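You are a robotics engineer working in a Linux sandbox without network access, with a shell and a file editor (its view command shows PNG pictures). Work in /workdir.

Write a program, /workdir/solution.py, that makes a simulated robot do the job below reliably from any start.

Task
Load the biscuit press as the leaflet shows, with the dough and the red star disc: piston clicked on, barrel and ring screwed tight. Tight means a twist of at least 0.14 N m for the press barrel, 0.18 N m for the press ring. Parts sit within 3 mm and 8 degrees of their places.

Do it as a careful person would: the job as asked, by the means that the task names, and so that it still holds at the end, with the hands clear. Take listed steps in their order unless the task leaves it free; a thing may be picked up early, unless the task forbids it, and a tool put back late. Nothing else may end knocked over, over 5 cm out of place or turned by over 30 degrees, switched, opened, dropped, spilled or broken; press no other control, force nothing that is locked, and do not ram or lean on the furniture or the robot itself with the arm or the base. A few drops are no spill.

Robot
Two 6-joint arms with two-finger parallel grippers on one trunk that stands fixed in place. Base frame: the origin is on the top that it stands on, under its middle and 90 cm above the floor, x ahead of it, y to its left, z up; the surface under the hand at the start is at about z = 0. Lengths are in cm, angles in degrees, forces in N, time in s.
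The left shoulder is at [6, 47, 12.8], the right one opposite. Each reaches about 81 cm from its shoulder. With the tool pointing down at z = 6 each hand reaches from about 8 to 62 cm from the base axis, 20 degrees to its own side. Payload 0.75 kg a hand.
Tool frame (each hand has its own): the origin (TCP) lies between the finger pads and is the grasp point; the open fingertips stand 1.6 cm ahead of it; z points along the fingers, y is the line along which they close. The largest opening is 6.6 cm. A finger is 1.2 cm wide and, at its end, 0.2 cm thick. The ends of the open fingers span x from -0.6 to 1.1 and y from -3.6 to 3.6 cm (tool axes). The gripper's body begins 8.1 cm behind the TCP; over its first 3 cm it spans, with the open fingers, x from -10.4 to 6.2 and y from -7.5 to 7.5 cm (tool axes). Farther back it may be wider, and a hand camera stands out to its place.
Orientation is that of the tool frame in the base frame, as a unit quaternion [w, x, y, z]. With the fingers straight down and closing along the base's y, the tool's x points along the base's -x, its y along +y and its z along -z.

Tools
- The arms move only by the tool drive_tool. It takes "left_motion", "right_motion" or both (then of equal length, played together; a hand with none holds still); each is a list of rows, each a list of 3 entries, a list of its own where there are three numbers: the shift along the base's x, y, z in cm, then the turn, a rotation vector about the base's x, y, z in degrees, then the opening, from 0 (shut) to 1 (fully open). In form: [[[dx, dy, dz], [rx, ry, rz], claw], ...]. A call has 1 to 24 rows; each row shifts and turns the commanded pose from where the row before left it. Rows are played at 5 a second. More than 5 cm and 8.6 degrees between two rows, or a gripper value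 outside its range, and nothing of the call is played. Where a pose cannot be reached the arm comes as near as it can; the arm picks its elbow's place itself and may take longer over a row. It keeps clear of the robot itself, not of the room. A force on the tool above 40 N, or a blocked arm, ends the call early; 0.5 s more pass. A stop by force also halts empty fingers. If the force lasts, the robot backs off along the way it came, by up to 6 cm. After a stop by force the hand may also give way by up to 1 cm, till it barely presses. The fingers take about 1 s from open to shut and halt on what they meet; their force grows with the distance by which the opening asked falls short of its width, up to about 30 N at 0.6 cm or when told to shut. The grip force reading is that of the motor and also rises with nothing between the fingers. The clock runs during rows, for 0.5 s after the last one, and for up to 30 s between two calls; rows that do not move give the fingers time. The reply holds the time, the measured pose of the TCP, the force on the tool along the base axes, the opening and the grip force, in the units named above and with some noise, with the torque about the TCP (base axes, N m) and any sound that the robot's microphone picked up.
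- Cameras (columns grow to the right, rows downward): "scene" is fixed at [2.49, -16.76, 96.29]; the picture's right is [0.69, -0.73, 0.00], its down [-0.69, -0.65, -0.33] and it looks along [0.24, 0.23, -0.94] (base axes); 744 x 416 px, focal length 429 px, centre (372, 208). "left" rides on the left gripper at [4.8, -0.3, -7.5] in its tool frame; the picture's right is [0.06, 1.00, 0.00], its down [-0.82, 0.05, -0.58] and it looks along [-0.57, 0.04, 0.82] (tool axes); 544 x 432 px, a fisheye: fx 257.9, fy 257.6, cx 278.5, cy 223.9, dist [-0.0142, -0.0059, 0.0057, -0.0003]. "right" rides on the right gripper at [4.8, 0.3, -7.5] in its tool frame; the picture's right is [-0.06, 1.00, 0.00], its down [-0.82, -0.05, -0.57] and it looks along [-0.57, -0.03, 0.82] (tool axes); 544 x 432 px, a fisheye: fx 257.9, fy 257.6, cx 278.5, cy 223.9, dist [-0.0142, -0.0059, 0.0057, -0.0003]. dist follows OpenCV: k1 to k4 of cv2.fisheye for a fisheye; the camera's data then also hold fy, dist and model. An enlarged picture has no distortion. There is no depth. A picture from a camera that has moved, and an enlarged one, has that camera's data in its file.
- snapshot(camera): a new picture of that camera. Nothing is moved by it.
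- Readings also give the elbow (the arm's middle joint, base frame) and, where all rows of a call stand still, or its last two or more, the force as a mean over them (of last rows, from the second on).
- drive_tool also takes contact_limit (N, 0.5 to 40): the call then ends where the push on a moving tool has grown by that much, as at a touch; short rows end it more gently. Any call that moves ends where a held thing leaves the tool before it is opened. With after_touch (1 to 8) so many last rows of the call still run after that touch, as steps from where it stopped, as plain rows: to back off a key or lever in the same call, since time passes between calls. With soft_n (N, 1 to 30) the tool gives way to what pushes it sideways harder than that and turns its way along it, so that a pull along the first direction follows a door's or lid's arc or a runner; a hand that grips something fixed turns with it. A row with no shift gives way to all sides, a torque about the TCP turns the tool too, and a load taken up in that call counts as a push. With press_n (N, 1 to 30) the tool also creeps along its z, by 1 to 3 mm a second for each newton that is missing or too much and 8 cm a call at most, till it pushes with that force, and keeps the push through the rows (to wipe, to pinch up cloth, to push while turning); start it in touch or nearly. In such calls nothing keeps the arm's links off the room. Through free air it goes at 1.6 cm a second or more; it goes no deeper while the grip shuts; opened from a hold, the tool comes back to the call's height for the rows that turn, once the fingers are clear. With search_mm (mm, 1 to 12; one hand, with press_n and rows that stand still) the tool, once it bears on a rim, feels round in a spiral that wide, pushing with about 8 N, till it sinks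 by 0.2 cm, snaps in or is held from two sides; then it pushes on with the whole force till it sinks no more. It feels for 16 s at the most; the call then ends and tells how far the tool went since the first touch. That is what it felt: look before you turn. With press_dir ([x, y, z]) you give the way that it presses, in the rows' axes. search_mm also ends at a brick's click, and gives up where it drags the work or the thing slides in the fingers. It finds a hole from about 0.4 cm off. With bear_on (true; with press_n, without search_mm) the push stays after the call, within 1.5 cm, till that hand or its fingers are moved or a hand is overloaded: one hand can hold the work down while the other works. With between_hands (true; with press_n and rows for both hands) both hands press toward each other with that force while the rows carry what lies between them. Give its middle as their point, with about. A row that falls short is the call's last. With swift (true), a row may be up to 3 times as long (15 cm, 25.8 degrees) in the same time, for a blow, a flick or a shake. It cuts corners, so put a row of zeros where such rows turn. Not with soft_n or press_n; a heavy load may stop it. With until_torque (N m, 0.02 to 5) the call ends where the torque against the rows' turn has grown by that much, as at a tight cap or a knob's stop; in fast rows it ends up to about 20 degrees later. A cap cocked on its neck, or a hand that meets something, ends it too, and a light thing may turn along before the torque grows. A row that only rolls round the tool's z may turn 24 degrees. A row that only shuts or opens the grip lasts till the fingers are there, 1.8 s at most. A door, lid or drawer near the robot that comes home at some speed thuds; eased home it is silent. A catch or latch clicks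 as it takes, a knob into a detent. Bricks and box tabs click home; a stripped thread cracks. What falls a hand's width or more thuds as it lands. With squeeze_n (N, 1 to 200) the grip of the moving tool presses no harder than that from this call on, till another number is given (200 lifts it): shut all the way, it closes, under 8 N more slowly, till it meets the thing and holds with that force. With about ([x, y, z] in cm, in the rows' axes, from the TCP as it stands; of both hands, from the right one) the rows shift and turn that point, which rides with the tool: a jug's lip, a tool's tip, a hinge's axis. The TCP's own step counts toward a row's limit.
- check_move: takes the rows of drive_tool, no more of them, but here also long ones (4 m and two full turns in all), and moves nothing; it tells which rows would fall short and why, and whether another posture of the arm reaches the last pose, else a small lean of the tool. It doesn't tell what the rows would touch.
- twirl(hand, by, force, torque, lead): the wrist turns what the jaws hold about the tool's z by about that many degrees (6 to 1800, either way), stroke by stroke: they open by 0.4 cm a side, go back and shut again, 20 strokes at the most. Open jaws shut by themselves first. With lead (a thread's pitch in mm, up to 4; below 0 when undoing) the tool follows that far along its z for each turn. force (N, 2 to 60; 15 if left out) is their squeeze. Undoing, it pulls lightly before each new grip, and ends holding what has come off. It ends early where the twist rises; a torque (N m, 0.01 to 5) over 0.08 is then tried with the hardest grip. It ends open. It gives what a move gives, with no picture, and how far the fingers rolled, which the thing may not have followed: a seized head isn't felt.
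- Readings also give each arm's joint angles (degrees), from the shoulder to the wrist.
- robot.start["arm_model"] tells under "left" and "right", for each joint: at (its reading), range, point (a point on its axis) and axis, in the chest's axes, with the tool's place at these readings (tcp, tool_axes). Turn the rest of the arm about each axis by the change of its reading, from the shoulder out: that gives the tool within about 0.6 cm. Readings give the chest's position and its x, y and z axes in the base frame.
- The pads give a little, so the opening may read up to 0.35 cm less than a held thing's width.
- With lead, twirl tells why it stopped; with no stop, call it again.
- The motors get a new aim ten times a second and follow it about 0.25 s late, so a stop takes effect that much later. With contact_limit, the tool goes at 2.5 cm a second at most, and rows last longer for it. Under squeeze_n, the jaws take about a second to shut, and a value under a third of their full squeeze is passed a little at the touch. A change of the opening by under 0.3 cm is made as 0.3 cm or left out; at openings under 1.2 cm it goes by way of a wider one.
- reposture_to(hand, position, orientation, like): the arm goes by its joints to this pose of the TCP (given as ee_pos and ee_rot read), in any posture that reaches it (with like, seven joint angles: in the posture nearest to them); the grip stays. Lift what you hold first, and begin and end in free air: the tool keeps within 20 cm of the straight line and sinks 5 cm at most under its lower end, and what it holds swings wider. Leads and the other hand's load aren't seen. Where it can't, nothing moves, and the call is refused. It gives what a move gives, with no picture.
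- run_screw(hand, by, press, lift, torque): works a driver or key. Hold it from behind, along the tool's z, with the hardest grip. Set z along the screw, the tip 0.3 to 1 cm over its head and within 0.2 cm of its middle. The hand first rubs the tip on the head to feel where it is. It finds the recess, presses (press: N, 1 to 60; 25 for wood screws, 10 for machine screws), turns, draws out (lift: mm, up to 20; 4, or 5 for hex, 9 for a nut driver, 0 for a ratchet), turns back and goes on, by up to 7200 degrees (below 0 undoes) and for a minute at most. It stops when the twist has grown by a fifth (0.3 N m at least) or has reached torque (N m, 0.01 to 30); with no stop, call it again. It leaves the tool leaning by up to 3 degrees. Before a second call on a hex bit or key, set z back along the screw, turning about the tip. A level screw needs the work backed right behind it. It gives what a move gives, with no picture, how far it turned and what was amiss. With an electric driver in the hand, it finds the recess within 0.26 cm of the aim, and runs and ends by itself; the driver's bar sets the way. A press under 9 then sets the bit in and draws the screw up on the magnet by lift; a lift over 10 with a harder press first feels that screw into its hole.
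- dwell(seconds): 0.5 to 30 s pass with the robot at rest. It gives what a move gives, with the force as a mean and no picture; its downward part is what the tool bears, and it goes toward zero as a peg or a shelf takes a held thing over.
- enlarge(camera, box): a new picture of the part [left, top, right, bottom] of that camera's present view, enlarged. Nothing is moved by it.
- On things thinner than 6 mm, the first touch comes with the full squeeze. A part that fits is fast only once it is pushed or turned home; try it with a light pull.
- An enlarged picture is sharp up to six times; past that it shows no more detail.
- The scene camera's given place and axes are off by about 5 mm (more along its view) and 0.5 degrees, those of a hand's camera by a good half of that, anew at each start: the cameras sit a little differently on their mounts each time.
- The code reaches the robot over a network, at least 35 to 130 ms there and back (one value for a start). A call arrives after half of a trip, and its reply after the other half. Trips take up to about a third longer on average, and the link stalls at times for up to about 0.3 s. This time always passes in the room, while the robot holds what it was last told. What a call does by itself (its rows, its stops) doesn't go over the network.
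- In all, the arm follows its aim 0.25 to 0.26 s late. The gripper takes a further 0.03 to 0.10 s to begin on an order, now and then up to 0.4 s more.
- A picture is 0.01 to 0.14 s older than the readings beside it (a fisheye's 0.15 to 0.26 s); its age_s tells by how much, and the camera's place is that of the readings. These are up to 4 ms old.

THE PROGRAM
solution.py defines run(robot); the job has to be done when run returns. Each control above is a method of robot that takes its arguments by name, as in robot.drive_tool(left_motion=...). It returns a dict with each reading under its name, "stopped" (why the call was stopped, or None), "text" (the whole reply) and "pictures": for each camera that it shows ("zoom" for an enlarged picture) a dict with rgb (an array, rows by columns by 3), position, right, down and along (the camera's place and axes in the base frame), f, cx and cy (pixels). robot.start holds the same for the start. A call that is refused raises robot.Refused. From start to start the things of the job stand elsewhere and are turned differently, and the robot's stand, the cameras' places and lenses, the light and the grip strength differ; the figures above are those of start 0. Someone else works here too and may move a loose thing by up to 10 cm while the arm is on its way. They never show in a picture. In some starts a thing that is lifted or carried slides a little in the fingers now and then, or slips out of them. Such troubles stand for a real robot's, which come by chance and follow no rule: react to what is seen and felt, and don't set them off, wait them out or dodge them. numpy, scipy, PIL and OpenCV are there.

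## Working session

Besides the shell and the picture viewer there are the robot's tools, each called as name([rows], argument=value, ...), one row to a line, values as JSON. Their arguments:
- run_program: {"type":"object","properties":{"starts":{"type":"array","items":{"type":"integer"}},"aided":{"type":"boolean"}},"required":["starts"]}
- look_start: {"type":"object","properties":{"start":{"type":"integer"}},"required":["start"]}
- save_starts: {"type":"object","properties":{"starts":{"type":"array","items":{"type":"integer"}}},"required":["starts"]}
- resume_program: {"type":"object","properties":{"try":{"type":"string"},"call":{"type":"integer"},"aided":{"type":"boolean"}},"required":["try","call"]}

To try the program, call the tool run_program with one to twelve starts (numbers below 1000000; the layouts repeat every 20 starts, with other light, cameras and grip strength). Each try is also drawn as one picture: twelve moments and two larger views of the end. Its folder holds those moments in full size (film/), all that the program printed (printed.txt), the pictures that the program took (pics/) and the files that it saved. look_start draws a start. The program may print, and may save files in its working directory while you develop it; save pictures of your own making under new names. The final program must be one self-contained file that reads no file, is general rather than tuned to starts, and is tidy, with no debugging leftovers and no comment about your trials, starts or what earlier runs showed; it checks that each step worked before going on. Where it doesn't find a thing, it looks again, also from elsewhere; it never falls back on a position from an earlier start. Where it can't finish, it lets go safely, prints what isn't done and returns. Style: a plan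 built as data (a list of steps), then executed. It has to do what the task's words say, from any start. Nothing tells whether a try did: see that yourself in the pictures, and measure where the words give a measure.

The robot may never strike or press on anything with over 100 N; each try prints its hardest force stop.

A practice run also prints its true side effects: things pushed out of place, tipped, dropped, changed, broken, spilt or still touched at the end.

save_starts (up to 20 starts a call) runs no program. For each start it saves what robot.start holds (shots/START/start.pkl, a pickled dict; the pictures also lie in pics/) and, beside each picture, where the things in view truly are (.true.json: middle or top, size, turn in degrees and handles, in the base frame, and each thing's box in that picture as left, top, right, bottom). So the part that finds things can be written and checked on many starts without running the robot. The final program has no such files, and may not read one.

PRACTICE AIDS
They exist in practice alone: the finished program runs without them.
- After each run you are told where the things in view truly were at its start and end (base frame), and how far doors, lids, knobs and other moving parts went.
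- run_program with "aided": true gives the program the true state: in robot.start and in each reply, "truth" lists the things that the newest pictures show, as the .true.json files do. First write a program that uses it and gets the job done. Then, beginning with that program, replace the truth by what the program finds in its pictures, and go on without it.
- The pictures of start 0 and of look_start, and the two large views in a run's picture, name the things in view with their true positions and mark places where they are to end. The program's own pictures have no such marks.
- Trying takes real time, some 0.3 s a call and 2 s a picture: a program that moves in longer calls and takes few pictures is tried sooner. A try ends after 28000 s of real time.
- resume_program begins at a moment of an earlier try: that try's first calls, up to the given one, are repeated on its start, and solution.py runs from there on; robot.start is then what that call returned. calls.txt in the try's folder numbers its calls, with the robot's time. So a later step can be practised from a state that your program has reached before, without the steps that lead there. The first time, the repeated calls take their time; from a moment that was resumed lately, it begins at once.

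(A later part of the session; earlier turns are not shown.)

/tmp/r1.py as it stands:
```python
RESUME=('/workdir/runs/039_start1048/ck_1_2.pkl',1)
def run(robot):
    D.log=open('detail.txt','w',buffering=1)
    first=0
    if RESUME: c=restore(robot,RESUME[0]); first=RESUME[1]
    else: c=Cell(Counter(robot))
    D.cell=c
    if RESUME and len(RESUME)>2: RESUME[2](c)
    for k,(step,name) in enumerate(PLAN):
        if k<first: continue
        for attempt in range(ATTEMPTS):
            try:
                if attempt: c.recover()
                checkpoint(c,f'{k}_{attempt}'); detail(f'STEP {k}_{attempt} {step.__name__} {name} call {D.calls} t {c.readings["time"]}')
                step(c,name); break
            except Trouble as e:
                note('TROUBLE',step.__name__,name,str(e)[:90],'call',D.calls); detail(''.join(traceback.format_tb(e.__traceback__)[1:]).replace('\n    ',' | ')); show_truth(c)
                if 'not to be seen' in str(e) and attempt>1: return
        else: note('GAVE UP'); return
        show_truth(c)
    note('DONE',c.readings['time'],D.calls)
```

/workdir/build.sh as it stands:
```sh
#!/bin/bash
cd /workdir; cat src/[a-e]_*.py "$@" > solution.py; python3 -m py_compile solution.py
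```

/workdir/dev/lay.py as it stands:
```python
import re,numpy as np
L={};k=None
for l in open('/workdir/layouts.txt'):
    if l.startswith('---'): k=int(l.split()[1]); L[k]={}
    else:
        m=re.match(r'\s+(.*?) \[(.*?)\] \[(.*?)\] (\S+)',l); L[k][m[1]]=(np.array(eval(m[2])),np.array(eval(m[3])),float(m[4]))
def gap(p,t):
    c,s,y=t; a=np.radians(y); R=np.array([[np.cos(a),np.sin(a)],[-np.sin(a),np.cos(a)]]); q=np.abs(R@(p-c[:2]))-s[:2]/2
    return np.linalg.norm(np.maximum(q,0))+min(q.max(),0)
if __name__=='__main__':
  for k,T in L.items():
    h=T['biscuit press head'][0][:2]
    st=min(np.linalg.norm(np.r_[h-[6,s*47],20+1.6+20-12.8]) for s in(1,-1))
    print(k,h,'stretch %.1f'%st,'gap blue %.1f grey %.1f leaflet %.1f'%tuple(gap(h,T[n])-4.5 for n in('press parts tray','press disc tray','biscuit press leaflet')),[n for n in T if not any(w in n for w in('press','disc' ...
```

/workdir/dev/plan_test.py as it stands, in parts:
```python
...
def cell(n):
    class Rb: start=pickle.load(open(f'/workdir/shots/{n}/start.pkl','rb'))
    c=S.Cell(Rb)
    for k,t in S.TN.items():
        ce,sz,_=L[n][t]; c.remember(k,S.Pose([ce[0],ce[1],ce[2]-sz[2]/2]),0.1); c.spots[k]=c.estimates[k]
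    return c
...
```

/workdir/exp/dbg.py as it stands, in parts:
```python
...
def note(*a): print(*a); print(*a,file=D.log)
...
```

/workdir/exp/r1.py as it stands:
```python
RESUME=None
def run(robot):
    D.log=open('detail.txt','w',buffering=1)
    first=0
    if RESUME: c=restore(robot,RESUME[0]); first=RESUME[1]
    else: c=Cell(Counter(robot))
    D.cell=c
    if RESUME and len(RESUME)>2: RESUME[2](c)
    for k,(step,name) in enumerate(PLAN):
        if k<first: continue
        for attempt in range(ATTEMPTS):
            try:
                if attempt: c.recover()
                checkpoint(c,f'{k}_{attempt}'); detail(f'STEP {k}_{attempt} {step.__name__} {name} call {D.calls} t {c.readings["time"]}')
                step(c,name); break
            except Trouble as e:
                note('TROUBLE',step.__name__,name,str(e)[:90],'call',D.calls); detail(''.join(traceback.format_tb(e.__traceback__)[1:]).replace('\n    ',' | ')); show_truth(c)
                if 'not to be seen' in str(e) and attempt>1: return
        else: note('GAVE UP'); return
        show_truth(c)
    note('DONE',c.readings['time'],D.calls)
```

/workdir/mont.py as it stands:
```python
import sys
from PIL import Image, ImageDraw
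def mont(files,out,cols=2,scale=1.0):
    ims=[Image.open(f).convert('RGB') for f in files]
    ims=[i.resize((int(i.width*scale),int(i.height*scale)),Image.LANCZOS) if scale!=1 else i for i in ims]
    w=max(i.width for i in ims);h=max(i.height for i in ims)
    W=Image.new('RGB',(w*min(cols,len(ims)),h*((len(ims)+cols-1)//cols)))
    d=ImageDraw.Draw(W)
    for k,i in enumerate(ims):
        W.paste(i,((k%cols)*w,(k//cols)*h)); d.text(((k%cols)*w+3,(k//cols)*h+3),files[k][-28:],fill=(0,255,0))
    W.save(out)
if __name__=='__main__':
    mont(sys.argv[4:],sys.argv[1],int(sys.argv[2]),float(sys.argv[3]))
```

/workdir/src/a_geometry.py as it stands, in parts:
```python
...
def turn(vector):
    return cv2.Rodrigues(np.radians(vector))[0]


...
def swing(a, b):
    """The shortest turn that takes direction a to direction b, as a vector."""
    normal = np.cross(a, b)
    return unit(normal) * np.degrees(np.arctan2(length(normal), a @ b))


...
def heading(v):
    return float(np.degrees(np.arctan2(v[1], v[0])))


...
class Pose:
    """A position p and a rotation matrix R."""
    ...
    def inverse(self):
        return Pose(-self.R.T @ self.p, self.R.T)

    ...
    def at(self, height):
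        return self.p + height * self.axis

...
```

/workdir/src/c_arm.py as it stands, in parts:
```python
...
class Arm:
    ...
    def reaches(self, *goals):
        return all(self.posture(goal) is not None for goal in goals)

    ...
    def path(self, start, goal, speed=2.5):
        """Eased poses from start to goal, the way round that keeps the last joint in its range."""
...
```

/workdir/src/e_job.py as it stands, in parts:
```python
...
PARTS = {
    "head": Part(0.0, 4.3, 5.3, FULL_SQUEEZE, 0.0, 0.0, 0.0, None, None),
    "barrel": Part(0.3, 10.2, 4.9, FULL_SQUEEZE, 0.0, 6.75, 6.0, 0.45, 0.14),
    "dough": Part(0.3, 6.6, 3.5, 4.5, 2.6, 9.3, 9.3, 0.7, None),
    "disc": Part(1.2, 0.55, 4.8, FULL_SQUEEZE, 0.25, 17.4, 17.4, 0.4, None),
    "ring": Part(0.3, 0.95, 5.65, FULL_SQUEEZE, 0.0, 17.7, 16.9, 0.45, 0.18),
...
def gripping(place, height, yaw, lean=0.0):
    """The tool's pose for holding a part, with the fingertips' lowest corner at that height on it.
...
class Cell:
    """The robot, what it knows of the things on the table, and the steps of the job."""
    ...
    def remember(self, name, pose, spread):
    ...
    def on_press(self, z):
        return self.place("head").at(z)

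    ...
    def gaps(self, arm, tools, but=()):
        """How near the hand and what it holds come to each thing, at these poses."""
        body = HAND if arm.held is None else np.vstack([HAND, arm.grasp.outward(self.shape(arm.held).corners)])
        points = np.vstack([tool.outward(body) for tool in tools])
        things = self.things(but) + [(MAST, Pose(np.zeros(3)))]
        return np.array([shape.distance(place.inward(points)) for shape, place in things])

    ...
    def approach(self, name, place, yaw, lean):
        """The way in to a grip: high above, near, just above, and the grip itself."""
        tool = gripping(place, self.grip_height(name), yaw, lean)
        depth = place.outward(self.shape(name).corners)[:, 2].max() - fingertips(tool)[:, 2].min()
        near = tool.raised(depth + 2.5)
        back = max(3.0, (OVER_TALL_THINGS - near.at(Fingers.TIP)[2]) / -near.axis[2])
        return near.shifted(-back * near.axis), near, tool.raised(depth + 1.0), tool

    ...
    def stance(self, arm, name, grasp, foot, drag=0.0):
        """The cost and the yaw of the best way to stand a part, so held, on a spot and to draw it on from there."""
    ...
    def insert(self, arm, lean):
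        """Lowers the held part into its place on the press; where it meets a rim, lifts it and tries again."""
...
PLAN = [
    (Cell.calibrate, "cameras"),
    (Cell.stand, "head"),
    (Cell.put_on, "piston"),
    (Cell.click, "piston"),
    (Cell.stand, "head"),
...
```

run_program(starts=[4012,4013,4014,4015,4016,4017,4018,4019,4009,4004,4007,4008])

```text
start 4012: the program ran to its end; ended at 836 s after 691 calls; force stops 0; side effects: none; picture: runs/049_start4012/film.png
truly, at the start (base frame, cm): biscuit press head middle [21.1, -8.2, 4.4], turned 153.0 degrees; dough roll middle [27.0, -23.4, 4.3], turned 49.0 degrees; star disc middle [18.6, -22.5, 1.9], turned -99.0 degrees; press piston middle [19.7, 11.7, 1.3], turned -8.0 degrees; press barrel middle [26.0, 14.0, 6.4], turned -90.0 degrees; press ring middle [17.8, 20.2, 1.3], turned 136.0 degrees; bar disc middle [27.0, -33.5, 1.9], turned -99.0 degrees; biscuit press leaflet middle [53.8, 3.7, 13.3], turned -95.0 degrees; press disc tray middle [22.8, -28.0, 0.7], turned -99.0 degrees; press parts tray middle [21.0, 14.0, 0.6], turned -90.0 degrees; flower disc middle [17.1, -31.9, 1.9], turned -99.0 degrees; chopping board middle [55.0, -42.0, 0.7], turned 90.0 degrees
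truly, at the end (base frame, cm): biscuit press head middle [21.3, -7.7, 4.4], turned 106.0 degrees; dough roll middle [21.3, -7.6, 13.2], turned 35.0 degrees; star disc middle [21.3, -7.7, 17.9], turned -109.0 degrees; press piston middle [21.3, -7.7, 8.4], turned -104.0 degrees; press barrel middle [21.3, -7.7, 12.0], turned 28.0 degrees; press ring middle [21.3, -7.7, 17.8], turned -52.0 degrees; bar disc middle [27.0, -33.5, 1.9], turned -99.0 degrees; flower disc middle [17.1, -31.9, 1.9], turned -99.0 degrees; press disc tray middle [22.8, -28.0, 0.7], turned -99.0 degrees; press parts tray middle [21.0, 14.1, 0.6], turned -90.0 degrees; chopping board middle [55.0, -42.0, 0.7], turned 90.0 degrees
The press is loaded.

start 4013: the program ran to its end; ended at 932 s after 766 calls; force stops 0; side effects: none; picture: runs/049_start4013/film.png
truly, at the start (base frame, cm): biscuit press head middle [20.1, -0.6, 4.4], turned 168.0 degrees; dough roll middle [25.9, -19.1, 4.3], turned -154.0 degrees; star disc middle [17.9, -17.6, 1.9], turned -100.0 degrees; press piston middle [24.5, 12.9, 1.3], turned 161.0 degrees; press barrel middle [29.7, 21.0, 6.4], turned -79.0 degrees; press ring middle [19.0, 23.5, 1.3], turned -79.0 degrees; press parts tray middle [24.8, 20.1, 0.6], turned -79.0 degrees; biscuit press leaflet middle [54.7, 10.1, 13.3], turned -97.0 degrees; bar disc middle [26.1, -28.8, 1.9], turned -100.0 degrees; press disc tray middle [22.0, -23.2, 0.7], turned -100.0 degrees; flower disc middle [16.3, -27.1, 1.9], turned -100.0 degrees; chopping board middle [55.0, -37.0, 0.7], turned 90.0 degrees
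truly, at the end (base frame, cm): biscuit press head middle [19.3, -1.6, 4.4], turned -58.0 degrees; dough roll middle [19.1, -1.7, 13.2], turned 171.0 degrees; star disc middle [19.3, -1.7, 17.9], turned -148.0 degrees; press piston middle [19.3, -1.6, 8.4], turned -138.0 degrees; press barrel middle [19.3, -1.6, 12.0], turned -153.0 degrees; press ring middle [19.3, -1.6, 17.8], turned -4.0 degrees; bar disc middle [26.1, -28.8, 1.9], turned -100.0 degrees; flower disc middle [16.3, -27.1, 1.9], turned -100.0 degrees; press disc tray middle [22.0, -23.2, 0.7], turned -100.0 degrees; press parts tray middle [24.8, 20.0, 0.6], turned -79.0 degrees; chopping board middle [55.0, -37.0, 0.7], turned 90.0 degrees; biscuit press leaflet middle [54.7, 10.1, 13.3], turned -97.0 degrees
truly, parts that move: label drawer slides from 0 (shut) to 240 (open) mm: 0 at the start, 0 to 0 on the way, 0 at the end; scoop drawer slides from 0 (shut) to 240 (open) mm: 0 at the start, 0 to 0 on the way, 0 at the end
The press is loaded.

start 4014: the program ran to its end; ended at 800 s after 690 calls; force stops 0; side effects: none; picture: runs/049_start4014/film.png
truly, at the start (base frame, cm): biscuit press head middle [18.5, 0.5, 4.4], turned -45.0 degrees; dough roll middle [23.3, -18.3, 4.3], turned 172.0 degrees; star disc middle [17.1, -17.1, 1.9], turned -106.0 degrees; press piston middle [18.0, 17.5, 1.3], turned -85.0 degrees; press barrel middle [27.5, 22.8, 6.4], turned -85.0 degrees; press ring middle [19.3, 25.5, 1.3], turned -9.0 degrees; biscuit press leaflet middle [48.8, 7.7, 13.3], turned -97.0 degrees; bar disc middle [24.0, -29.1, 1.9], turned -106.0 degrees; press disc tray middle [20.6, -23.1, 0.7], turned -106.0 degrees; press parts tray middle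 [22.6, 22.4, 0.6], turned -85.0 degrees; flower disc middle [14.4, -26.3, 1.9], turned -106.0 degrees; chopping board middle [55.0, -37.0, 0.7], turned 90.0 degrees
truly, at the end (base frame, cm): biscuit press head middle [18.7, 0.6, 4.4], turned -150.0 degrees; dough roll middle [18.6, 0.7, 13.2], turned 147.0 degrees; star disc middle [18.7, 0.6, 17.9], turned -147.0 degrees; press piston middle [18.8, 0.6, 8.4], turned -153.0 degrees; press barrel middle [18.8, 0.6, 12.0], turned -35.0 degrees; press ring middle [18.8, 0.6, 17.8], turned 103.0 degrees; bar disc middle [24.0, -29.1, 1.9], turned -106.0 degrees; flower disc middle [14.4, -26.3, 1.9], turned -106.0 degrees; press disc tray middle [20.6, -23.1, 0.7], turned -106.0 degrees; press parts tray middle [22.6, 22.4, 0.6], turned -85.0 degrees; chopping board middle [55.0, -37.0, 0.7], turned 90.0 degrees; biscuit press leaflet middle [48.8, 7.7, 13.3], turned -97.0 degrees
The press is loaded.

start 4015: the program ran to its end; ended at 462 s after 398 calls; force stops 0; side effects: none; picture: runs/049_start4015/film.png
truly, at the start (base frame, cm): biscuit press head middle [30.5, -8.6, 4.4], turned 70.0 degrees; dough roll middle [36.0, -23.2, 4.3], turned -90.0 degrees; star disc middle [26.0, -23.2, 1.9], turned -90.0 degrees; press piston middle [29.3, 10.4, 1.3], turned -109.0 degrees; press barrel middle [38.2, 14.1, 6.4], turned -91.0 degrees; press ring middle [28.3, 18.8, 1.3], turned -91.0 degrees; press parts tray middle [33.2, 14.2, 0.6], turned -91.0 degrees; press disc tray middle [31.0, -28.0, 0.7], turned -90.0 degrees; flower disc middle [26.0, -32.8, 1.9], turned -90.0 degrees; biscuit press leaflet middle [59.5, 1.3, 13.3], turned -81.0 degrees; bar disc middle [36.0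, -32.8, 1.9], turned -90.0 degrees
truly, at the end (base frame, cm): biscuit press head middle [31.2, -8.5, 4.4], turned 6.0 degrees; dough roll middle [41.5, -11.5, 2.0], turned -73.0 degrees; star disc middle [26.0, -23.2, 1.9], turned -90.0 degrees; press piston middle [31.1, -8.5, 8.4], turned 177.0 degrees; press barrel middle [31.1, -8.5, 12.0], turned 4.0 degrees; press ring middle [28.3, 18.8, 1.3], turned -91.0 degrees; flower disc middle [26.0, -32.8, 1.9], turned -90.0 degrees; bar disc middle [36.0, -32.8, 1.9], turned -90.0 degrees; press disc tray middle [31.0, -28.0, 0.7], turned -90.0 degrees; press parts tray middle [33.2, 14.2, 0.6], turned -91.0 degrees
put on the dough: stopped in row 10 (right hand): the held thing left the tool; the commanded pose is now the measured one
put on the dough: no way to take the dough and bring it to its place
put on the dough: no way to take the dough and bring it to its place
put on the dough: no way to take the dough and bring it to its place
put on the dough: no way to take the dough and bring it to its place
put on the dough: no way to take the dough and bring it to its place
put on the dough: no way to take the dough and bring it to its place
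put on the dough: no way to take the dough and bring it to its place
Not done: put on the dough, put on the disc, put on the ring, screw the ring, hold and tighten the ring, clear away the hands

start 4016: the program ran to its end; ended at 825 s after 709 calls; force stops 0; side effects: none; picture: runs/049_start4016/film.png
truly, at the start (base frame, cm): biscuit press head middle [28.0, -6.8, 4.4], turned -140.0 degrees; dough roll middle [31.6, -23.4, 4.3], turned -89.0 degrees; star disc middle [21.6, -23.5, 1.9], turned -89.0 degrees; press piston middle [24.2, 9.1, 1.3], turned -72.0 degrees; press barrel middle [34.8, 14.7, 6.4], turned -92.0 degrees; press ring middle [25.0, 19.6, 1.3], turned -92.0 degrees; press parts tray middle [29.8, 14.9, 0.6], turned -92.0 degrees; press disc tray middle [26.7, -28.2, 0.7], turned -89.0 degrees; biscuit press leaflet middle [62.6, 1.6, 13.3], turned -89.0 degrees; bar disc middle [31.7, -32.9, 1.9], turned -89.0 degrees; flower disc middle [21.7, -33.1, 1.9], turned -89.0 degrees
truly, at the end (base frame, cm): biscuit press head middle [27.8, -6.7, 4.4], turned -167.0 degrees; dough roll middle [27.7, -6.9, 13.2], turned -89.0 degrees; star disc middle [27.9, -6.7, 17.9], turned -103.0 degrees; press piston middle [27.9, -6.7, 8.4], turned -121.0 degrees; press barrel middle [27.9, -6.7, 12.0], turned 43.0 degrees; press ring middle [27.9, -6.7, 17.8], turned 26.0 degrees; flower disc middle [21.7, -33.1, 1.9], turned -89.0 degrees; bar disc middle [31.7, -32.9, 1.9], turned -89.0 degrees; press disc tray middle [26.7, -28.2, 0.7], turned -89.0 degrees; press parts tray middle [29.8, 14.9, 0.6], turned -92.0 degrees; chopping board middle [60.0, -42.0, 0.7], turned 90.0 degrees
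The press is loaded.

start 4017: the program ran to its end; ended at 1260 s after 1106 calls; force stops 0; side effects: none; picture: runs/049_start4017/film.png
truly, at the start (base frame, cm): biscuit press head middle [22.7, 0.1, 4.4], turned -128.0 degrees; dough roll middle [35.5, -20.1, 4.3], turned 7.0 degrees; star disc middle [25.8, -18.2, 1.9], turned -90.0 degrees; press piston middle [28.6, 13.7, 1.3], turned 62.0 degrees; press barrel middle [36.0, 19.3, 6.4], turned -87.0 degrees; press ring middle [24.0, 24.4, 1.3], turned 108.0 degrees; press parts tray middle [31.0, 19.1, 0.6], turned -87.0 degrees; press disc tray middle [30.8, -23.0, 0.7], turned -90.0 degrees; bar disc middle [35.7, -27.9, 1.9], turned -90.0 degrees; flower disc middle [25.7, -27.8, 1.9], turned -90.0 degrees; biscuit press leaflet middle [63.5, 7.7, 13.3], turned -94.0 degrees
truly, at the end (base frame, cm): biscuit press head middle [21.1, -1.3, 4.4], turned 107.0 degrees; dough roll middle [21.0, -1.1, 13.2], turned -30.0 degrees; star disc middle [21.0, -1.3, 17.9], turned -143.0 degrees; press piston middle [21.1, -1.3, 8.4], turned -124.0 degrees; press barrel middle [21.1, -1.3, 12.0], turned -60.0 degrees; press ring middle [21.1, -1.3, 17.8], turned 172.0 degrees; flower disc middle [25.7, -27.8, 1.9], turned -90.0 degrees; bar disc middle [35.7, -27.9, 1.9], turned -90.0 degrees; press disc tray middle [30.8, -23.0, 0.7], turned -90.0 degrees; press parts tray middle [30.9, 19.2, 0.6], turned -87.0 degrees
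put on the piston: the piston is not where it was
hold and tighten the ring: the ring is not tight
hold and tighten the ring: the ring is not tight
hold and tighten the ring: the ring is not tight
The press is loaded.

start 4018: the program ran to its end; ended at 867 s after 743 calls; force stops 0; side effects: none; picture: runs/049_start4018/film.png
truly, at the start (base frame, cm): biscuit press head middle [25.6, -4.8, 4.4], turned 137.0 degrees; dough roll middle [28.2, -24.0, 4.3], turned -20.0 degrees; star disc middle [20.7, -23.1, 1.9], turned -94.0 degrees; press piston middle [26.2, 10.7, 1.3], turned -71.0 degrees; press barrel middle [34.1, 18.2, 6.4], turned -71.0 degrees; press ring middle [22.8, 17.5, 1.3], turned 60.0 degrees; press disc tray middle [25.4, -28.2, 0.7], turned -94.0 degrees; bar disc middle [30.0, -33.4, 1.9], turned -94.0 degrees; flower disc middle [20.0, -32.6, 1.9], turned -94.0 degrees; press parts tray middle [29.4, 16.6, 0.6], turned -71.0 degrees; biscuit press leaflet middle [62.2, 1.4, 13.3], turned -89.0 degrees; chopping board middle [60.0, -42.0, 0.7], turned 90.0 degrees
truly, at the end (base frame, cm): biscuit press head middle [23.4, -4.6, 4.4], turned 54.0 degrees; dough roll middle [23.4, -4.8, 13.2], turned -57.0 degrees; star disc middle [23.4, -4.7, 17.9], turned -150.0 degrees; press piston middle [23.4, -4.7, 8.4], turned 166.0 degrees; press barrel middle [23.4, -4.7, 12.0], turned -4.0 degrees; press ring middle [23.4, -4.7, 17.8], turned 134.0 degrees; flower disc middle [20.0, -32.6, 1.9], turned -94.0 degrees; bar disc middle [30.0, -33.4, 1.9], turned -94.0 degrees; press disc tray middle [25.4, -28.2, 0.7], turned -94.0 degrees; press parts tray middle [29.4, 16.6, 0.6], turned -71.0 degrees;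 chopping board middle [60.0, -42.0, 0.7], turned 90.0 degrees
The press is loaded.

start 4019: the program ran to its end; ended at 864 s after 753 calls; force stops 0; side effects: none; picture: runs/049_start4019/film.png
truly, at the start (base frame, cm): biscuit press head middle [24.6, 8.3, 4.4], turned -124.0 degrees; dough roll middle [31.2, -8.3, 4.3], turned -93.0 degrees; star disc middle [21.2, -7.8, 1.9], turned -93.0 degrees; press piston middle [23.6, 25.3, 1.3], turned -88.0 degrees; press barrel middle [33.5, 30.1, 6.4], turned -88.0 degrees; press ring middle [23.3, 34.3, 1.3], turned -88.0 degrees; tea towel middle [49.9, -63.0, 0.3], its own corners [[61.1, -72.1, 0.1], [61.2, -71.4, 0.3], [60.3, -71.6, 0.5], [60.1, -71.9, 0.6]], 26% lying open; press parts tray middle [28.5, 30.0, 0.6], turned -88.0 degrees; chopping board middle [60.0, -27.0, 0.7], turned 90.0 degrees; bar disc middle [30.7, -17.9, 1.9], turned -93.0 degrees; biscuit press leaflet middle [57.4, 18.1, 13.3], turned -76.0 degrees; flower disc middle [20.7, -17.4, 1.9], turned -93.0 degrees; press disc tray middle [26.0, -12.8, 0.7], turned -93.0 degrees
truly, at the end (base frame, cm): biscuit press head middle [25.1, 7.9, 4.4], turned -160.0 degrees; dough roll middle [25.2, 7.7, 13.2], turned -106.0 degrees; star disc middle [25.2, 7.9, 17.9], turned -132.0 degrees; press piston middle [25.2, 7.9, 8.4], turned -78.0 degrees; press barrel middle [25.2, 7.9, 12.0], turned 23.0 degrees; press ring middle [25.2, 7.9, 17.8], turned 47.0 degrees; press parts tray middle [28.5, 30.0, 0.6], turned -88.0 degrees; flower disc middle [20.7, -17.4, 1.9], turned -93.0 degrees; bar disc middle [30.7, -17.9, 1.9], turned -93.0 degrees; press disc tray middle [26.0, -12.8, 0.7], turned -93.0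 degrees; biscuit press leaflet middle [57.4, 18.1, 13.3], turned -76.0 degrees; chopping board middle [60.0, -27.0, 0.7], turned 90.0 degrees; tea towel middle [49.9, -63.0, 0.3], its own corners [[61.1, -72.1, 0.1], [61.2, -71.4, 0.3], [60.3, -71.6, 0.5], [60.1, -71.9, 0.6]], 26% lying open
put on the barrel: stopped in row 4 (left hand): the held thing left the tool; the commanded pose is now the measured one
The press is loaded.

start 4009: the program ran to its end; ended at 848 s after 757 calls; force stops 0; side effects: none; picture: runs/049_start4009/film.png
truly, at the start (base frame, cm): biscuit press head middle [27.3, 1.2, 4.4], turned 129.0 degrees; dough roll middle [29.7, -15.2, 4.3], turned -167.0 degrees; star disc middle [20.8, -14.2, 1.9], turned -81.0 degrees; press piston middle [21.0, 19.5, 1.3], turned -90.0 degrees; press barrel middle [31.0, 24.0, 6.4], turned -90.0 degrees; press ring middle [21.0, 28.5, 1.3], turned -90.0 degrees; biscuit press leaflet middle [51.3, 16.2, 13.3], turned -95.0 degrees; bar disc middle [32.2, -22.1, 1.9], turned -81.0 degrees; press disc tray middle [26.5, -18.2, 0.7], turned -81.0 degrees; press parts tray middle [26.0, 24.0, 0.6], turned -90.0 degrees; flower disc middle [22.4, -23.7, 1.9], turned -81.0 degrees; chopping board middle [60.0, -32.0, 0.7], turned 90.0 degrees
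truly, at the end (base frame, cm): biscuit press head middle [23.2, 4.0, 4.4], turned 79.0 degrees; dough roll middle [23.3, 4.1, 13.2], turned 180.0 degrees; star disc middle [23.2, 4.0, 17.9], turned -47.0 degrees; press barrel middle [23.2, 4.0, 12.0], turned 13.0 degrees; press ring middle [23.2, 4.0, 17.8], turned 32.0 degrees; flower disc middle [22.4, -23.7, 1.9], turned -81.0 degrees; bar disc middle [32.2, -22.1, 1.9], turned -81.0 degrees; press parts tray middle [26.0, 24.0, 0.6], turned -90.0 degrees; press disc tray middle [26.5, -18.2, 0.7], turned -81.0 degrees; biscuit press leaflet middle [51.3, 16.2, 13.3], turned -95.0 degrees; chopping board middle [60.0, -32.0, 0.7], turned 90.0 degrees
stand the head: the head is not where it was
put on the disc: stopped in row 10 (right hand): the held thing left the tool; the commanded pose is now the measured one
The press is loaded.

start 4004: the program ran to its end; ended at 867 s after 710 calls; force stops 0; side effects: none; picture: runs/049_start4004/film.png
truly, at the start (base frame, cm): biscuit press head middle [22.7, -3.4, 4.4], turned -21.0 degrees; dough roll middle [23.9, -17.6, 4.3], turned 177.0 degrees; star disc middle [16.0, -18.2, 1.9], turned -90.0 degrees; press piston middle [12.6, 16.3, 1.3], turned -125.0 degrees; press barrel middle [25.6, 19.2, 6.4], turned -99.0 degrees; press ring middle [18.8, 26.4, 1.3], turned 0.0 degrees; biscuit press leaflet middle [45.1, 11.1, 13.3], turned -93.0 degrees; bar disc middle [26.0, -27.8, 1.9], turned -90.0 degrees; press disc tray middle [21.0, -23.0, 0.7], turned -90.0 degrees; press parts tray middle [20.7, 20.0, 0.6], turned -99.0 degrees; flower disc middle [16.0, -27.8, 1.9], turned -90.0 degrees; chopping board middle [55.0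, -37.0, 0.7], turned 90.0 degrees
truly, at the end (base frame, cm): biscuit press head middle [21.7, -2.8, 4.4], turned -76.0 degrees; dough roll middle [21.6, -2.8, 13.2], turned 161.0 degrees; star disc middle [21.7, -2.7, 17.9], turned -123.0 degrees; press barrel middle [21.7, -2.7, 12.0], turned 9.0 degrees; press ring middle [21.7, -2.7, 17.8], turned 133.0 degrees; bar disc middle [26.0, -27.8, 1.9], turned -90.0 degrees; flower disc middle [16.0, -27.8, 1.9], turned -90.0 degrees; press disc tray middle [21.0, -23.0, 0.7], turned -90.0 degrees; press parts tray middle [20.7, 20.0, 0.6], turned -99.0 degrees; biscuit press leaflet middle [45.1, 11.1, 13.3], turned -93.0 degrees; chopping board middle [55.0, -37.0, 0.7], turned 90.0 degrees
put on the ring: the ring is not where it was
The press is loaded.

start 4007: the program ran to its end; ended at 923 s after 817 calls; force stops 0; side effects: none; picture: runs/049_start4007/film.png
truly, at the start (base frame, cm): biscuit press head middle [23.2, 2.7, 4.4], turned 46.0 degrees; dough roll middle [27.9, -13.0, 4.3], turned 121.0 degrees; star disc middle [21.1, -12.9, 1.9], turned -97.0 degrees; press piston middle [25.9, 19.5, 1.3], turned -10.0 degrees; press barrel middle [32.5, 25.7, 6.4], turned -87.0 degrees; press ring middle [22.3, 29.7, 1.3], turned -87.0 degrees; bar disc middle [29.9, -23.6, 1.9], turned -97.0 degrees; press parts tray middle [27.5, 25.4, 0.6], turned -87.0 degrees; press disc tray middle [25.5, -18.2, 0.7], turned -97.0 degrees; biscuit press leaflet middle [51.9, 14.5, 13.3], turned -85.0 degrees; flower disc middle [20.0, -22.4, 1.9], turned -97.0 degrees; chopping board middle [60.0, -32.0, 0.7], turned 90.0 degrees
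truly, at the end (base frame, cm): biscuit press head middle [22.9, 3.0, 4.4], turned -96.0 degrees; dough roll middle [22.8, 3.0, 13.2], turned 64.0 degrees; star disc middle [22.9, 3.0, 17.9], turned -170.0 degrees; press piston middle [22.9, 3.0, 8.4], turned 145.0 degrees; press barrel middle [22.9, 3.0, 12.0], turned -80.0 degrees; press ring middle [22.9, 3.0, 17.8], turned 3.0 degrees; bar disc middle [29.9, -23.6, 1.9], turned -97.0 degrees; flower disc middle [20.0, -22.4, 1.9], turned -97.0 degrees; press parts tray middle [27.5, 25.5, 0.6], turned -87.0 degrees; press disc tray middle [25.5, -18.3, 0.7], turned -97.0 degrees; biscuit press leaflet middle [51.9, 14.5, 13.3], turned -85.0 degrees; chopping board middle [60.0, -32.0, 0.7], turned 90.0 degrees
truly, parts that move: label drawer slides from 0 (shut) to 240 (open) mm: 0 at the start, 0 to 0 on the way, 0 at the end; scoop drawer slides from 0 (shut) to 240 (open) mm: 0 at the start, 0 to 0 on the way, 0 at the end
hold and tighten the ring: the ring is not tight
The press is loaded.

start 4008: the program ran to its end; ended at 842 s after 701 calls; force stops 0; side effects: none; picture: runs/049_start4008/film.png
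truly, at the start (base frame, cm): biscuit press head middle [24.2, -9.9, 4.4], turned 41.0 degrees; dough roll middle [36.0, -23.2, 4.3], turned -90.0 degrees; star disc middle [26.0, -23.2, 1.9], turned -90.0 degrees; press piston middle [33.9, 8.2, 1.3], turned 35.0 degrees; press barrel middle [38.8, 14.8, 6.4], turned -96.0 degrees; press ring middle [29.3, 20.3, 1.3], turned -96.0 degrees; bar disc middle [36.0, -32.8, 1.9], turned -90.0 degrees; press disc tray middle [31.0, -28.0, 0.7], turned -90.0 degrees; flower disc middle [26.0, -32.8, 1.9], turned -90.0 degrees; press parts tray middle [33.8, 15.3, 0.6], turned -96.0 degrees; chopping board middle [65.0, -42.0, 0.7], turned 90.0 degrees; biscuit press leaflet middle [65.9, 4.2, 13.3], turned -99.0 degrees
truly, at the end (base frame, cm): biscuit press head middle [22.8, -9.5, 4.4], turned 1.0 degrees; dough roll middle [22.8, -9.5, 13.2], turned -75.0 degrees; star disc middle [22.6, -9.5, 17.9], turned -89.0 degrees; press piston middle [22.7, -9.5, 8.4], turned -71.0 degrees; press barrel middle [22.7, -9.5, 12.0], turned 18.0 degrees; press ring middle [22.7, -9.5, 17.8], turned 75.0 degrees; flower disc middle [26.0, -32.8, 1.9], turned -90.0 degrees; bar disc middle [36.0, -32.8, 1.9], turned -90.0 degrees; press disc tray middle [31.0, -28.0, 0.7], turned -90.0 degrees; press parts tray middle [34.1, 15.1, 0.6], turned -95.0 degrees
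The press is loaded.
```

View /workdir/runs/049_start4015/film.png

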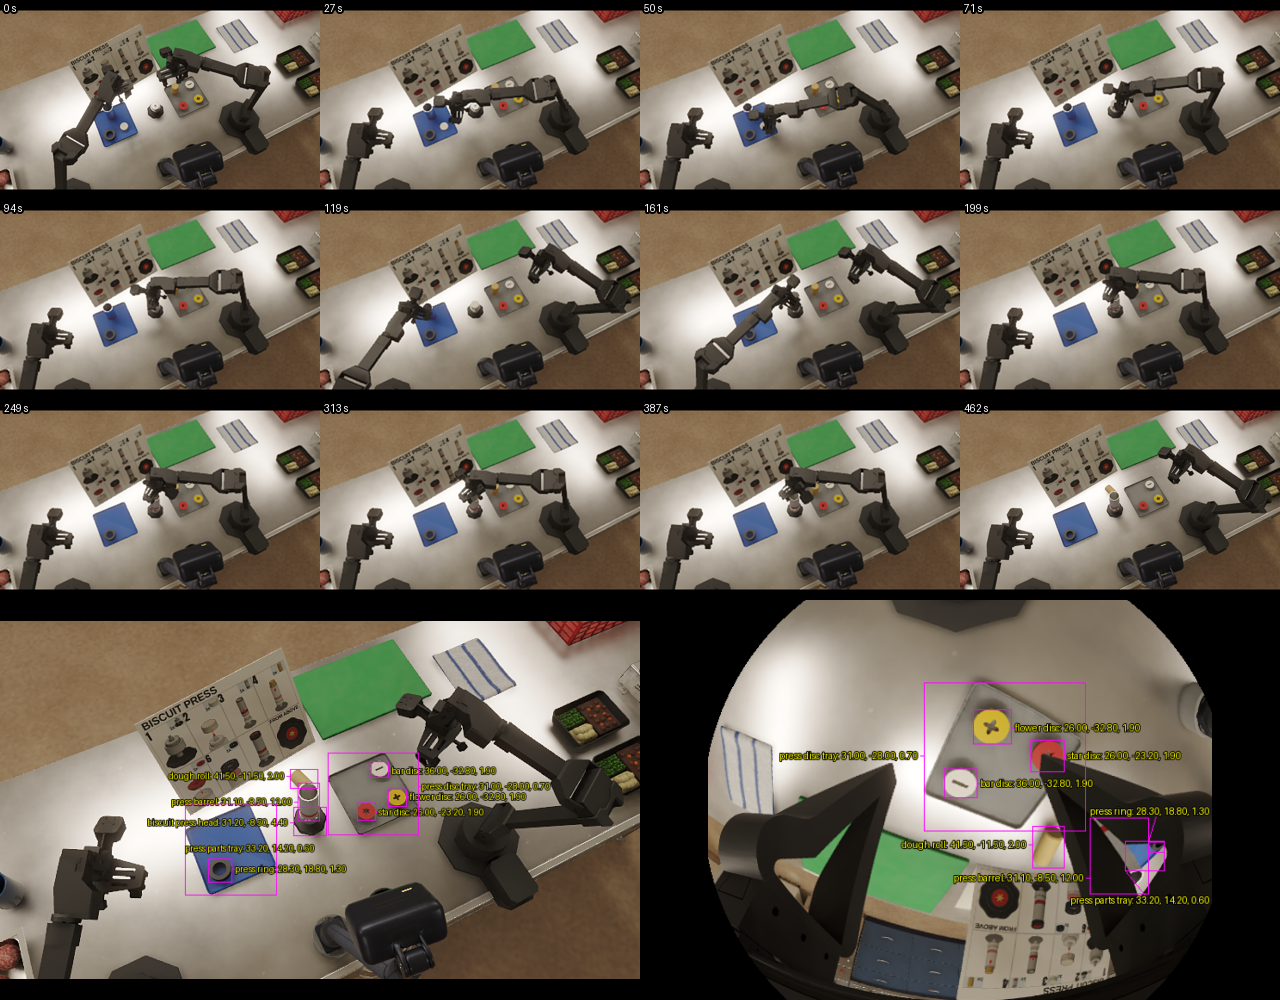

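```bash
cd /workdir; mkdir -p old/final049 && cp solution.py old/final049/; cat dev/plan_test.py | head -50; ls shots | tr '\n' ' '
```

```text
import sys,pickle,time,numpy as np
sys.path.insert(0,'/workdir'); sys.path.insert(0,'/workdir/dev'); import solution as S
from lay import L
S.D.log=open('/dev/null','w')
def cell(n):
    class Rb: start=pickle.load(open(f'/workdir/shots/{n}/start.pkl','rb'))
    c=S.Cell(Rb)
    for k,t in S.TN.items():
        ce,sz,_=L[n][t]; c.remember(k,S.Pose([ce[0],ce[1],ce[2]-sz[2]/2]),0.1); c.spots[k]=c.estimates[k]
    return c
def show(g,c,k): return '%s %s aside %.0f lean %d cost %.1f'%(k,g.arm.side[0],S.wrap(g.yaw-g.arm.facing(g.place.p)),g.lean,g.cost)
if __name__=='__main__':
  for n in map(int,sys.argv[1:]):
    c=cell(n); t0=time.time(); out=[]
    first=c.spots['head']
    spots = first + np.vstack([S.circle(radius, 0, 16) for radius in (0, 1.4, 2.8)])
    spot = min(spots, key=lambda spot: c.awkwardness(spot) + S.length(spot - first) / 10)
    a0,a1=c.awkwardness(first),c.awkwardness(spot)
    if a0>a1+.7:
        g=c.plan_transfer('head',spot); gr=S.gripping(S.Pose([0,0,0]),4.3,0,g.lean).inverse()
        out.append(show(g,c,'head')+' to %s stance %.1f %.0f'%(spot[:2].round(1),*c.stance(g.arm,'head',gr,spot))); c.remember('head',S.Pose(spot),.1)
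    for k in('piston','barrel','dough','disc','ring'):
        try: out.append(show(c.plan_transfer(k,c.on_press(c.shape('head').height)),c,k))
        except S.Trouble as e: out.append(str(e))
        del c.known[k]; c.fitted[k]=S.PARTS[k].seat
    print(n,first[:2],'awk %.1f %.1f'%(a0,a1),c.upright_arm().side,'%.1fs'%(time.time()-t0),' | '.join(out))
0 1 10 11 12 13 14 15 16 17 18 19 2 3 4 5 6 7 8 9 
```

```bash
cd /workdir && ./build.sh exp/dbg.py exp/r1.py && cat dev/mc.py | head -40; cat > dev/why.py <<'E'
import sys; sys.path.insert(0,'/workdir/dev')
from plan_test import *
from itertools import product
c=cell(15)
for k in('piston','barrel'): del c.known[k]; c.fitted[k]=S.PARTS[k].seat
c.remember('head',S.Pose([31.2,-8.5,0]),.1)
for hd in (-10,5,20):
    ax=np.array([np.cos(np.radians(hd)),np.sin(np.radians(hd)),0])
    c.remember('dough',S.Pose(np.array([41.5,-11.5,2.0])-3.9*ax,S.turn(S.swing(S.UP,ax))),.1)
    name='dough'; places=[c.place(name)]; places.append(S.Pose(places[0].at(7.8),S.turn(S.swing(S.UP,-places[0].axis))))
    arm=c.arms[1]
    print('heading',hd)
    for lean in S.RAISING_LEANS:
        grasp=S.gripping(S.Pose(np.zeros(3)),6.6,0,lean).inverse()
        out=['lean %d stance %.1f'%(lean,c.stance(arm,name,grasp,c.spots[name])[0])]
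        for place in places:
            for roll in(0,-20,20):
                t=c.approach(name,place,S.heading(place.axis)+roll,lean)
                out.append('g%.1f s%.0f %s'%(c.gaps(arm,t,[name]).min(),max(map(arm.stretch,t)),'R' if arm.reaches(t[0],t[3]) else '-'))
        print(' | '.join(out))
E
python3 dev/why.py
```

```text
"""Monte Carlo of the planner on parts that have fallen"""
import sys; sys.path.insert(0,'/workdir/dev')
from plan_test import *
import collections
rng=np.random.default_rng(1); ORDER=['piston','barrel','dough','disc','ring']
def scene(n,k):
    c=cell(n)
    for o in ORDER[:ORDER.index(k)]: del c.known[o]; c.fitted[o]=S.PARTS[o].seat
    return c
def sample(c,k,tilt):
    sh=S.SHAPES[k]
    while True:
        s=rng.uniform(0,1); p=(1-s)*c.spots[k]+s*c.on_press(0)+np.r_[rng.normal(0,5,2),0]; a=rng.uniform(0,2*np.pi)
        ax=np.array([np.cos(a)*np.sin(np.radians(tilt)),np.sin(a)*np.sin(np.radians(tilt)),np.cos(np.radians(tilt))])
        p[2]=0.2+sh.radius*np.sin(np.radians(tilt))+sh.height/2*ax[2]
        pose=S.Pose(p-ax*sh.height/2,S.turn(S.swing(S.UP,ax)))
        pts=np.vstack([pose.outward(S.circle(sh.radius,z,12)) for z in np.linspace(0,sh.height,6)])
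        if all(s_.distance(pl.inward(pts))>0 for s_,pl in c.things([k])+[(S.MAST,S.Pose([0,0,0]))]) and p[0]>7 and p[0]<c.farthest()+7: return pose
for mode in sys.argv[2:]:
    k,what=mode.split(':'); R=collections.Counter(); costs=[]; t0=time.time()
    for i in range(int(sys.argv[1])):
        c=scene(i%20,k); pose=sample(c,k,{'lie':90,'tilt':20,'flat':0,'turn':0,'edge':90}[what]); c.remember(k,pose,.1)
        try:
            g=c.plan_raising(k) if what=='lie' else c.plan_turning(k) if what in('turn','edge') else c.plan_transfer(k,c.on_press(c.shape('head').height))
            R[g.lean]+=1; costs.append(g.cost)
        except S.Trouble: R['none']+=1; print('   none',i%20,pose.at(S.SHAPES[k].height/2).round(),pose.axis.round(1),'press',c.on_press(0)[:2])
    print(mode,dict(R),'cost',np.percentile(costs,[50,90,100]).round(),'%.1fs each'%((time.time()-t0)/int(sys.argv[1])))
heading -10
lean 56 stance 0.5 | g8.8 s68 - | g8.8 s73 - | g8.8 s62 - | g-2.2 s46 R | g-2.1 s39 R | g-2.2 s54 R
lean 63 stance 0.6 | g8.7 s66 - | g8.7 s71 - | g8.7 s60 - | g-2.2 s48 R | g-2.1 s40 R | g-2.3 s55 R
lean 70 stance 0.6 | g8.1 s63 - | g8.1 s69 - | g8.5 s57 R | g-2.4 s49 R | g-2.4 s41 R | g-2.3 s57 R
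lean 80 stance 0.6 | g6.6 s60 - | g6.6 s67 - | g6.9 s54 R | g-2.3 s51 R | g-1.0 s43 R | g-1.9 s59 -
lean 90 stance 9.0 | g5.2 s57 R | g5.2 s64 - | g5.5 s50 R | g-1.8 s54 R | g-0.5 s46 R | g-1.8 s61 -
lean 100 stance 116.6 | g3.7 s55 R | g3.7 s62 - | g4.2 s47 R | g-2.3 s56 R | g-0.0 s49 R | g-1.9 s63 -
heading 5
lean 56 stance 0.5 | g8.1 s71 - | g8.1 s75 - | g8.1 s67 - | g-2.3 s42 R | g-2.3 s37 - | g-2.1 s48 R
lean 63 stance 0.6 | g8.0 s68 - | g8.1 s72 - | g8.1 s64 - | g-2.3 s44 R | g-1.9 s38 - | g-2.3 s51 R
lean 70 stance 0.6 | g7.7 s66 - | g7.5 s70 - | g8.0 s61 - | g-2.2 s46 R | g-1.9 s40 R | g-2.3 s53 R
lean 80 stance 0.6 | g6.2 s62 - | g5.9 s67 - | g7.4 s57 R | g-2.4 s50 R | g-0.3 s43 R | g-2.4 s56 R
lean 90 stance 9.0 | g4.9 s58 R | g4.5 s64 - | g6.1 s53 R | g-1.1 s53 R | g0.9 s47 R | g-2.2 s59 -
lean 100 stance 116.6 | g3.5 s54 R | g2.8 s60 - | g4.9 s49 R | g-1.1 s56 R | g1.5 s51 R | g-2.0 s62 -
heading 20
lean 56 stance 0.5 | g7.1 s73 - | g7.1 s75 - | g7.2 s70 - | g-2.2 s38 R | g-1.3 s36 - | g-2.5 s43 R
lean 63 stance 0.6 | g7.1 s70 - | g7.1 s73 - | g7.1 s67 - | g-2.3 s41 R | g-1.2 s38 - | g-2.4 s46 R
lean 70 stance 0.6 | g7.0 s67 - | g6.3 s70 - | g7.1 s64 - | g-2.1 s44 R | g-1.1 s40 - | g-2.4 s49 R
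lean 80 stance 0.6 | g6.0 s63 - | g4.9 s66 - | g6.9 s60 - | g-1.6 s48 R | g-0.4 s45 - | g-2.4 s53 R
lean 90 stance 9.0 | g4.9 s59 R | g3.6 s62 - | g6.3 s55 R | g-0.5 s53 R | g0.5 s49 - | g-2.0 s57 R
lean 100 stance 116.6 | g3.0 s54 R | g2.1 s58 R | g5.7 s51 R | g0.7 s57 R | g1.3 s53 - | g-2.1 s60 -
```

```bash
cd /workdir/runs/049_start4015/pics && ls | grep png | tail -12 | tr '\n' ' '; python3 /workdir/mont.py /tmp/m.png 4 0.6 $(ls | grep png | tail -8); tail -22 ../calls.txt | tr '\n' ';'
```

```text
298_zoom.png 302_zoom.png 303_zoom.png 338_zoom.png 344_zoom.png 350_zoom.png 351_zoom.png 402_zoom.png 408_zoom.png 422_zoom.png 435_right.png 437_zoom.png 377 420.9 s drive_tool;378 421.9 s drive_tool;379 422.6 s drive_tool;380 422.7 s enlarge;381 424.0 s drive_tool;382 427.0 s drive_tool;383 428.7 s drive_tool;384 429.7 s drive_tool;385 430.6 s drive_tool;386 431.6 s drive_tool;387 432.6 s drive_tool;388 433.6 s drive_tool;389 434.6 s drive_tool;390 436.1 s drive_tool;391 437.1 s drive_tool;392 437.2 s snapshot;393 451.4 s drive_tool;394 451.5 s enlarge;395 457.0 s drive_tool;396 458.2 s drive_tool;397 461.0 s drive_tool;398 461.9 s drive_tool;
```

View /tmp/m.png

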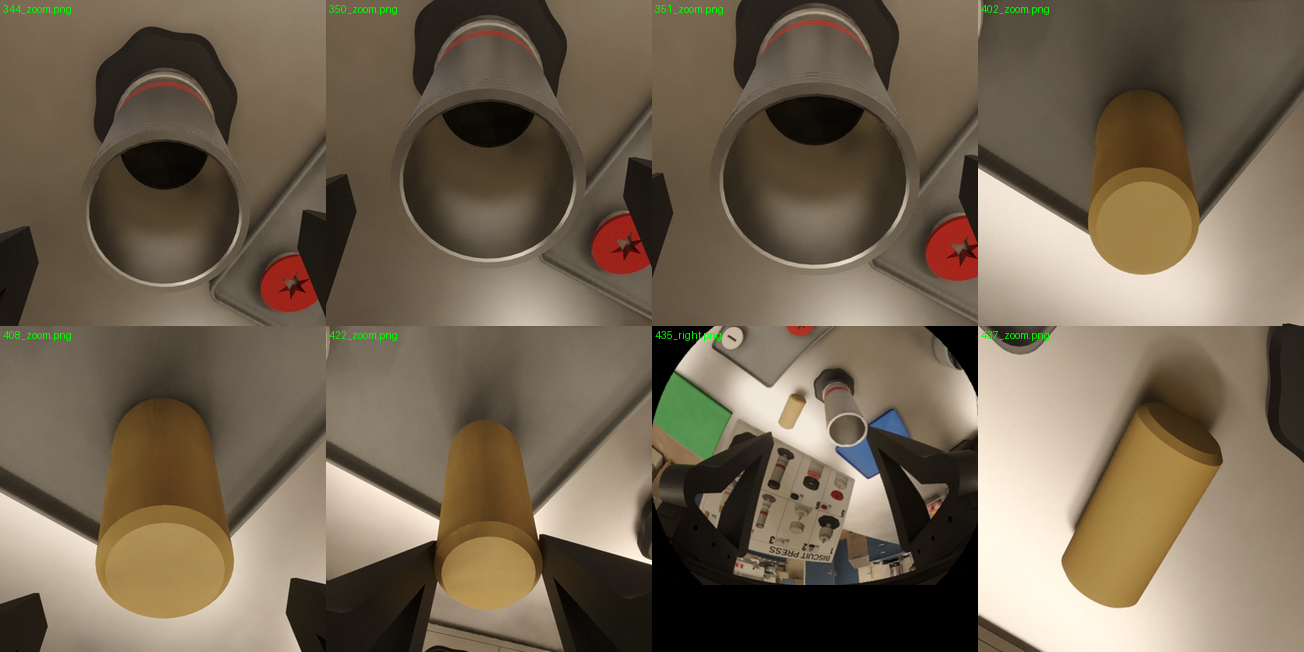

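```bash
cd /workdir && cat > exp/q1.py <<'E'
def show_truth(c,tag=''): pass
_raising=Cell.plan_raising
def plan_raising(self,name):
    p=self.place(name); note('RAISING',name,p.p,p.axis,'press',self.on_press(0),'spots',self.spots)
    return _raising(self,name)
Cell.plan_raising=plan_raising
del PLAN[9:]
E
./build.sh exp/dbg.py exp/r1.py exp/q1.py
```

```text
(no output)
```

run_program(starts=[4015], aided=true)

```text
start 4015: the program ran to its end; ended at 652 s after 585 calls; force stops 0; side effects: none; picture: runs/050_start4015/film.png
truly, at the start (base frame, cm): biscuit press head middle [30.5, -8.6, 4.4], turned 70.0 degrees; dough roll middle [36.0, -23.2, 4.3], turned -90.0 degrees; star disc middle [26.0, -23.2, 1.9], turned -90.0 degrees; press piston middle [29.3, 10.4, 1.3], turned -109.0 degrees; press barrel middle [38.2, 14.1, 6.4], turned -91.0 degrees; press ring middle [28.3, 18.8, 1.3], turned -91.0 degrees; press parts tray middle [33.2, 14.2, 0.6], turned -91.0 degrees; press disc tray middle [31.0, -28.0, 0.7], turned -90.0 degrees; flower disc middle [26.0, -32.8, 1.9], turned -90.0 degrees; biscuit press leaflet middle [59.5, 1.3, 13.3], turned -81.0 degrees; bar disc middle [36.0, -32.8, 1.9], turned -90.0 degrees
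truly, at the end (base frame, cm): biscuit press head middle [30.7, -8.3, 4.4], turned 3.0 degrees; dough roll middle [30.5, -8.1, 13.2], turned -67.0 degrees; star disc middle [26.0, -23.2, 1.9], turned -90.0 degrees; press piston middle [30.7, -8.3, 8.4], turned -169.0 degrees; press barrel middle [30.7, -8.3, 12.0], turned -9.0 degrees; press ring middle [27.8, 19.6, 1.3], turned -93.0 degrees; press disc tray middle [31.0, -28.0, 0.7], turned -90.0 degrees; press parts tray middle [33.2, 14.2, 0.6], turned -91.0 degrees; flower disc middle [26.0, -32.8, 1.9], turned -90.0 degrees; bar disc middle [36.0, -32.8, 1.9], turned -90.0 degrees; biscuit press leaflet middle [59.5, 1.3, 13.3], turned -81.0 degrees
   TEXT 106 ['heard: snap']
TROUBLE put_on barrel stopped in row 3 (left hand): the held thing left the tool; the commanded pose is now the  call 146
   find barrel: err 0.2 at [28.6, 10.3, 3.3] tilt 86
RAISING barrel [31.26 15.85  2.8 ] [-0.44 -0.9   0.07] press [30.51 -8.64 -0.  ] spots {'head': array([30.85, -8.22,  0.  ]), 'ring': array([28.35, 19.07,  0.34]), 'piston': array([29.35, 10.7 ,  0.56]), 'barrel': array([37.33, 14.78,  0.3 ]), 'dough': array([ 36.34, -22.65,   0.3 ]), 'disc': array([ 26.33, -22.99,   1.27])}
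TROUBLE put_on barrel stopped in row 2 (right hand): the held thing left the tool; the commanded pose is now the call 200
   find barrel: err 0.1 at [28.0, 10.2, 3.3] tilt 86
RAISING barrel [30.49 15.73  2.79] [-0.41 -0.91  0.07] press [30.51 -8.64 -0.  ] spots {'head': array([30.85, -8.22,  0.  ]), 'ring': array([28.35, 19.07,  0.34]), 'piston': array([29.35, 10.7 ,  0.56]), 'barrel': array([37.33, 14.78,  0.3 ]), 'dough': array([ 36.34, -22.65,   0.3 ]), 'disc': array([ 26.33, -22.99,   1.27])}
   set_down -> ok
   tighten barrel free 0.04 n 8 N 17.5 T 0.232 0.296
DONE 652.2 585
```

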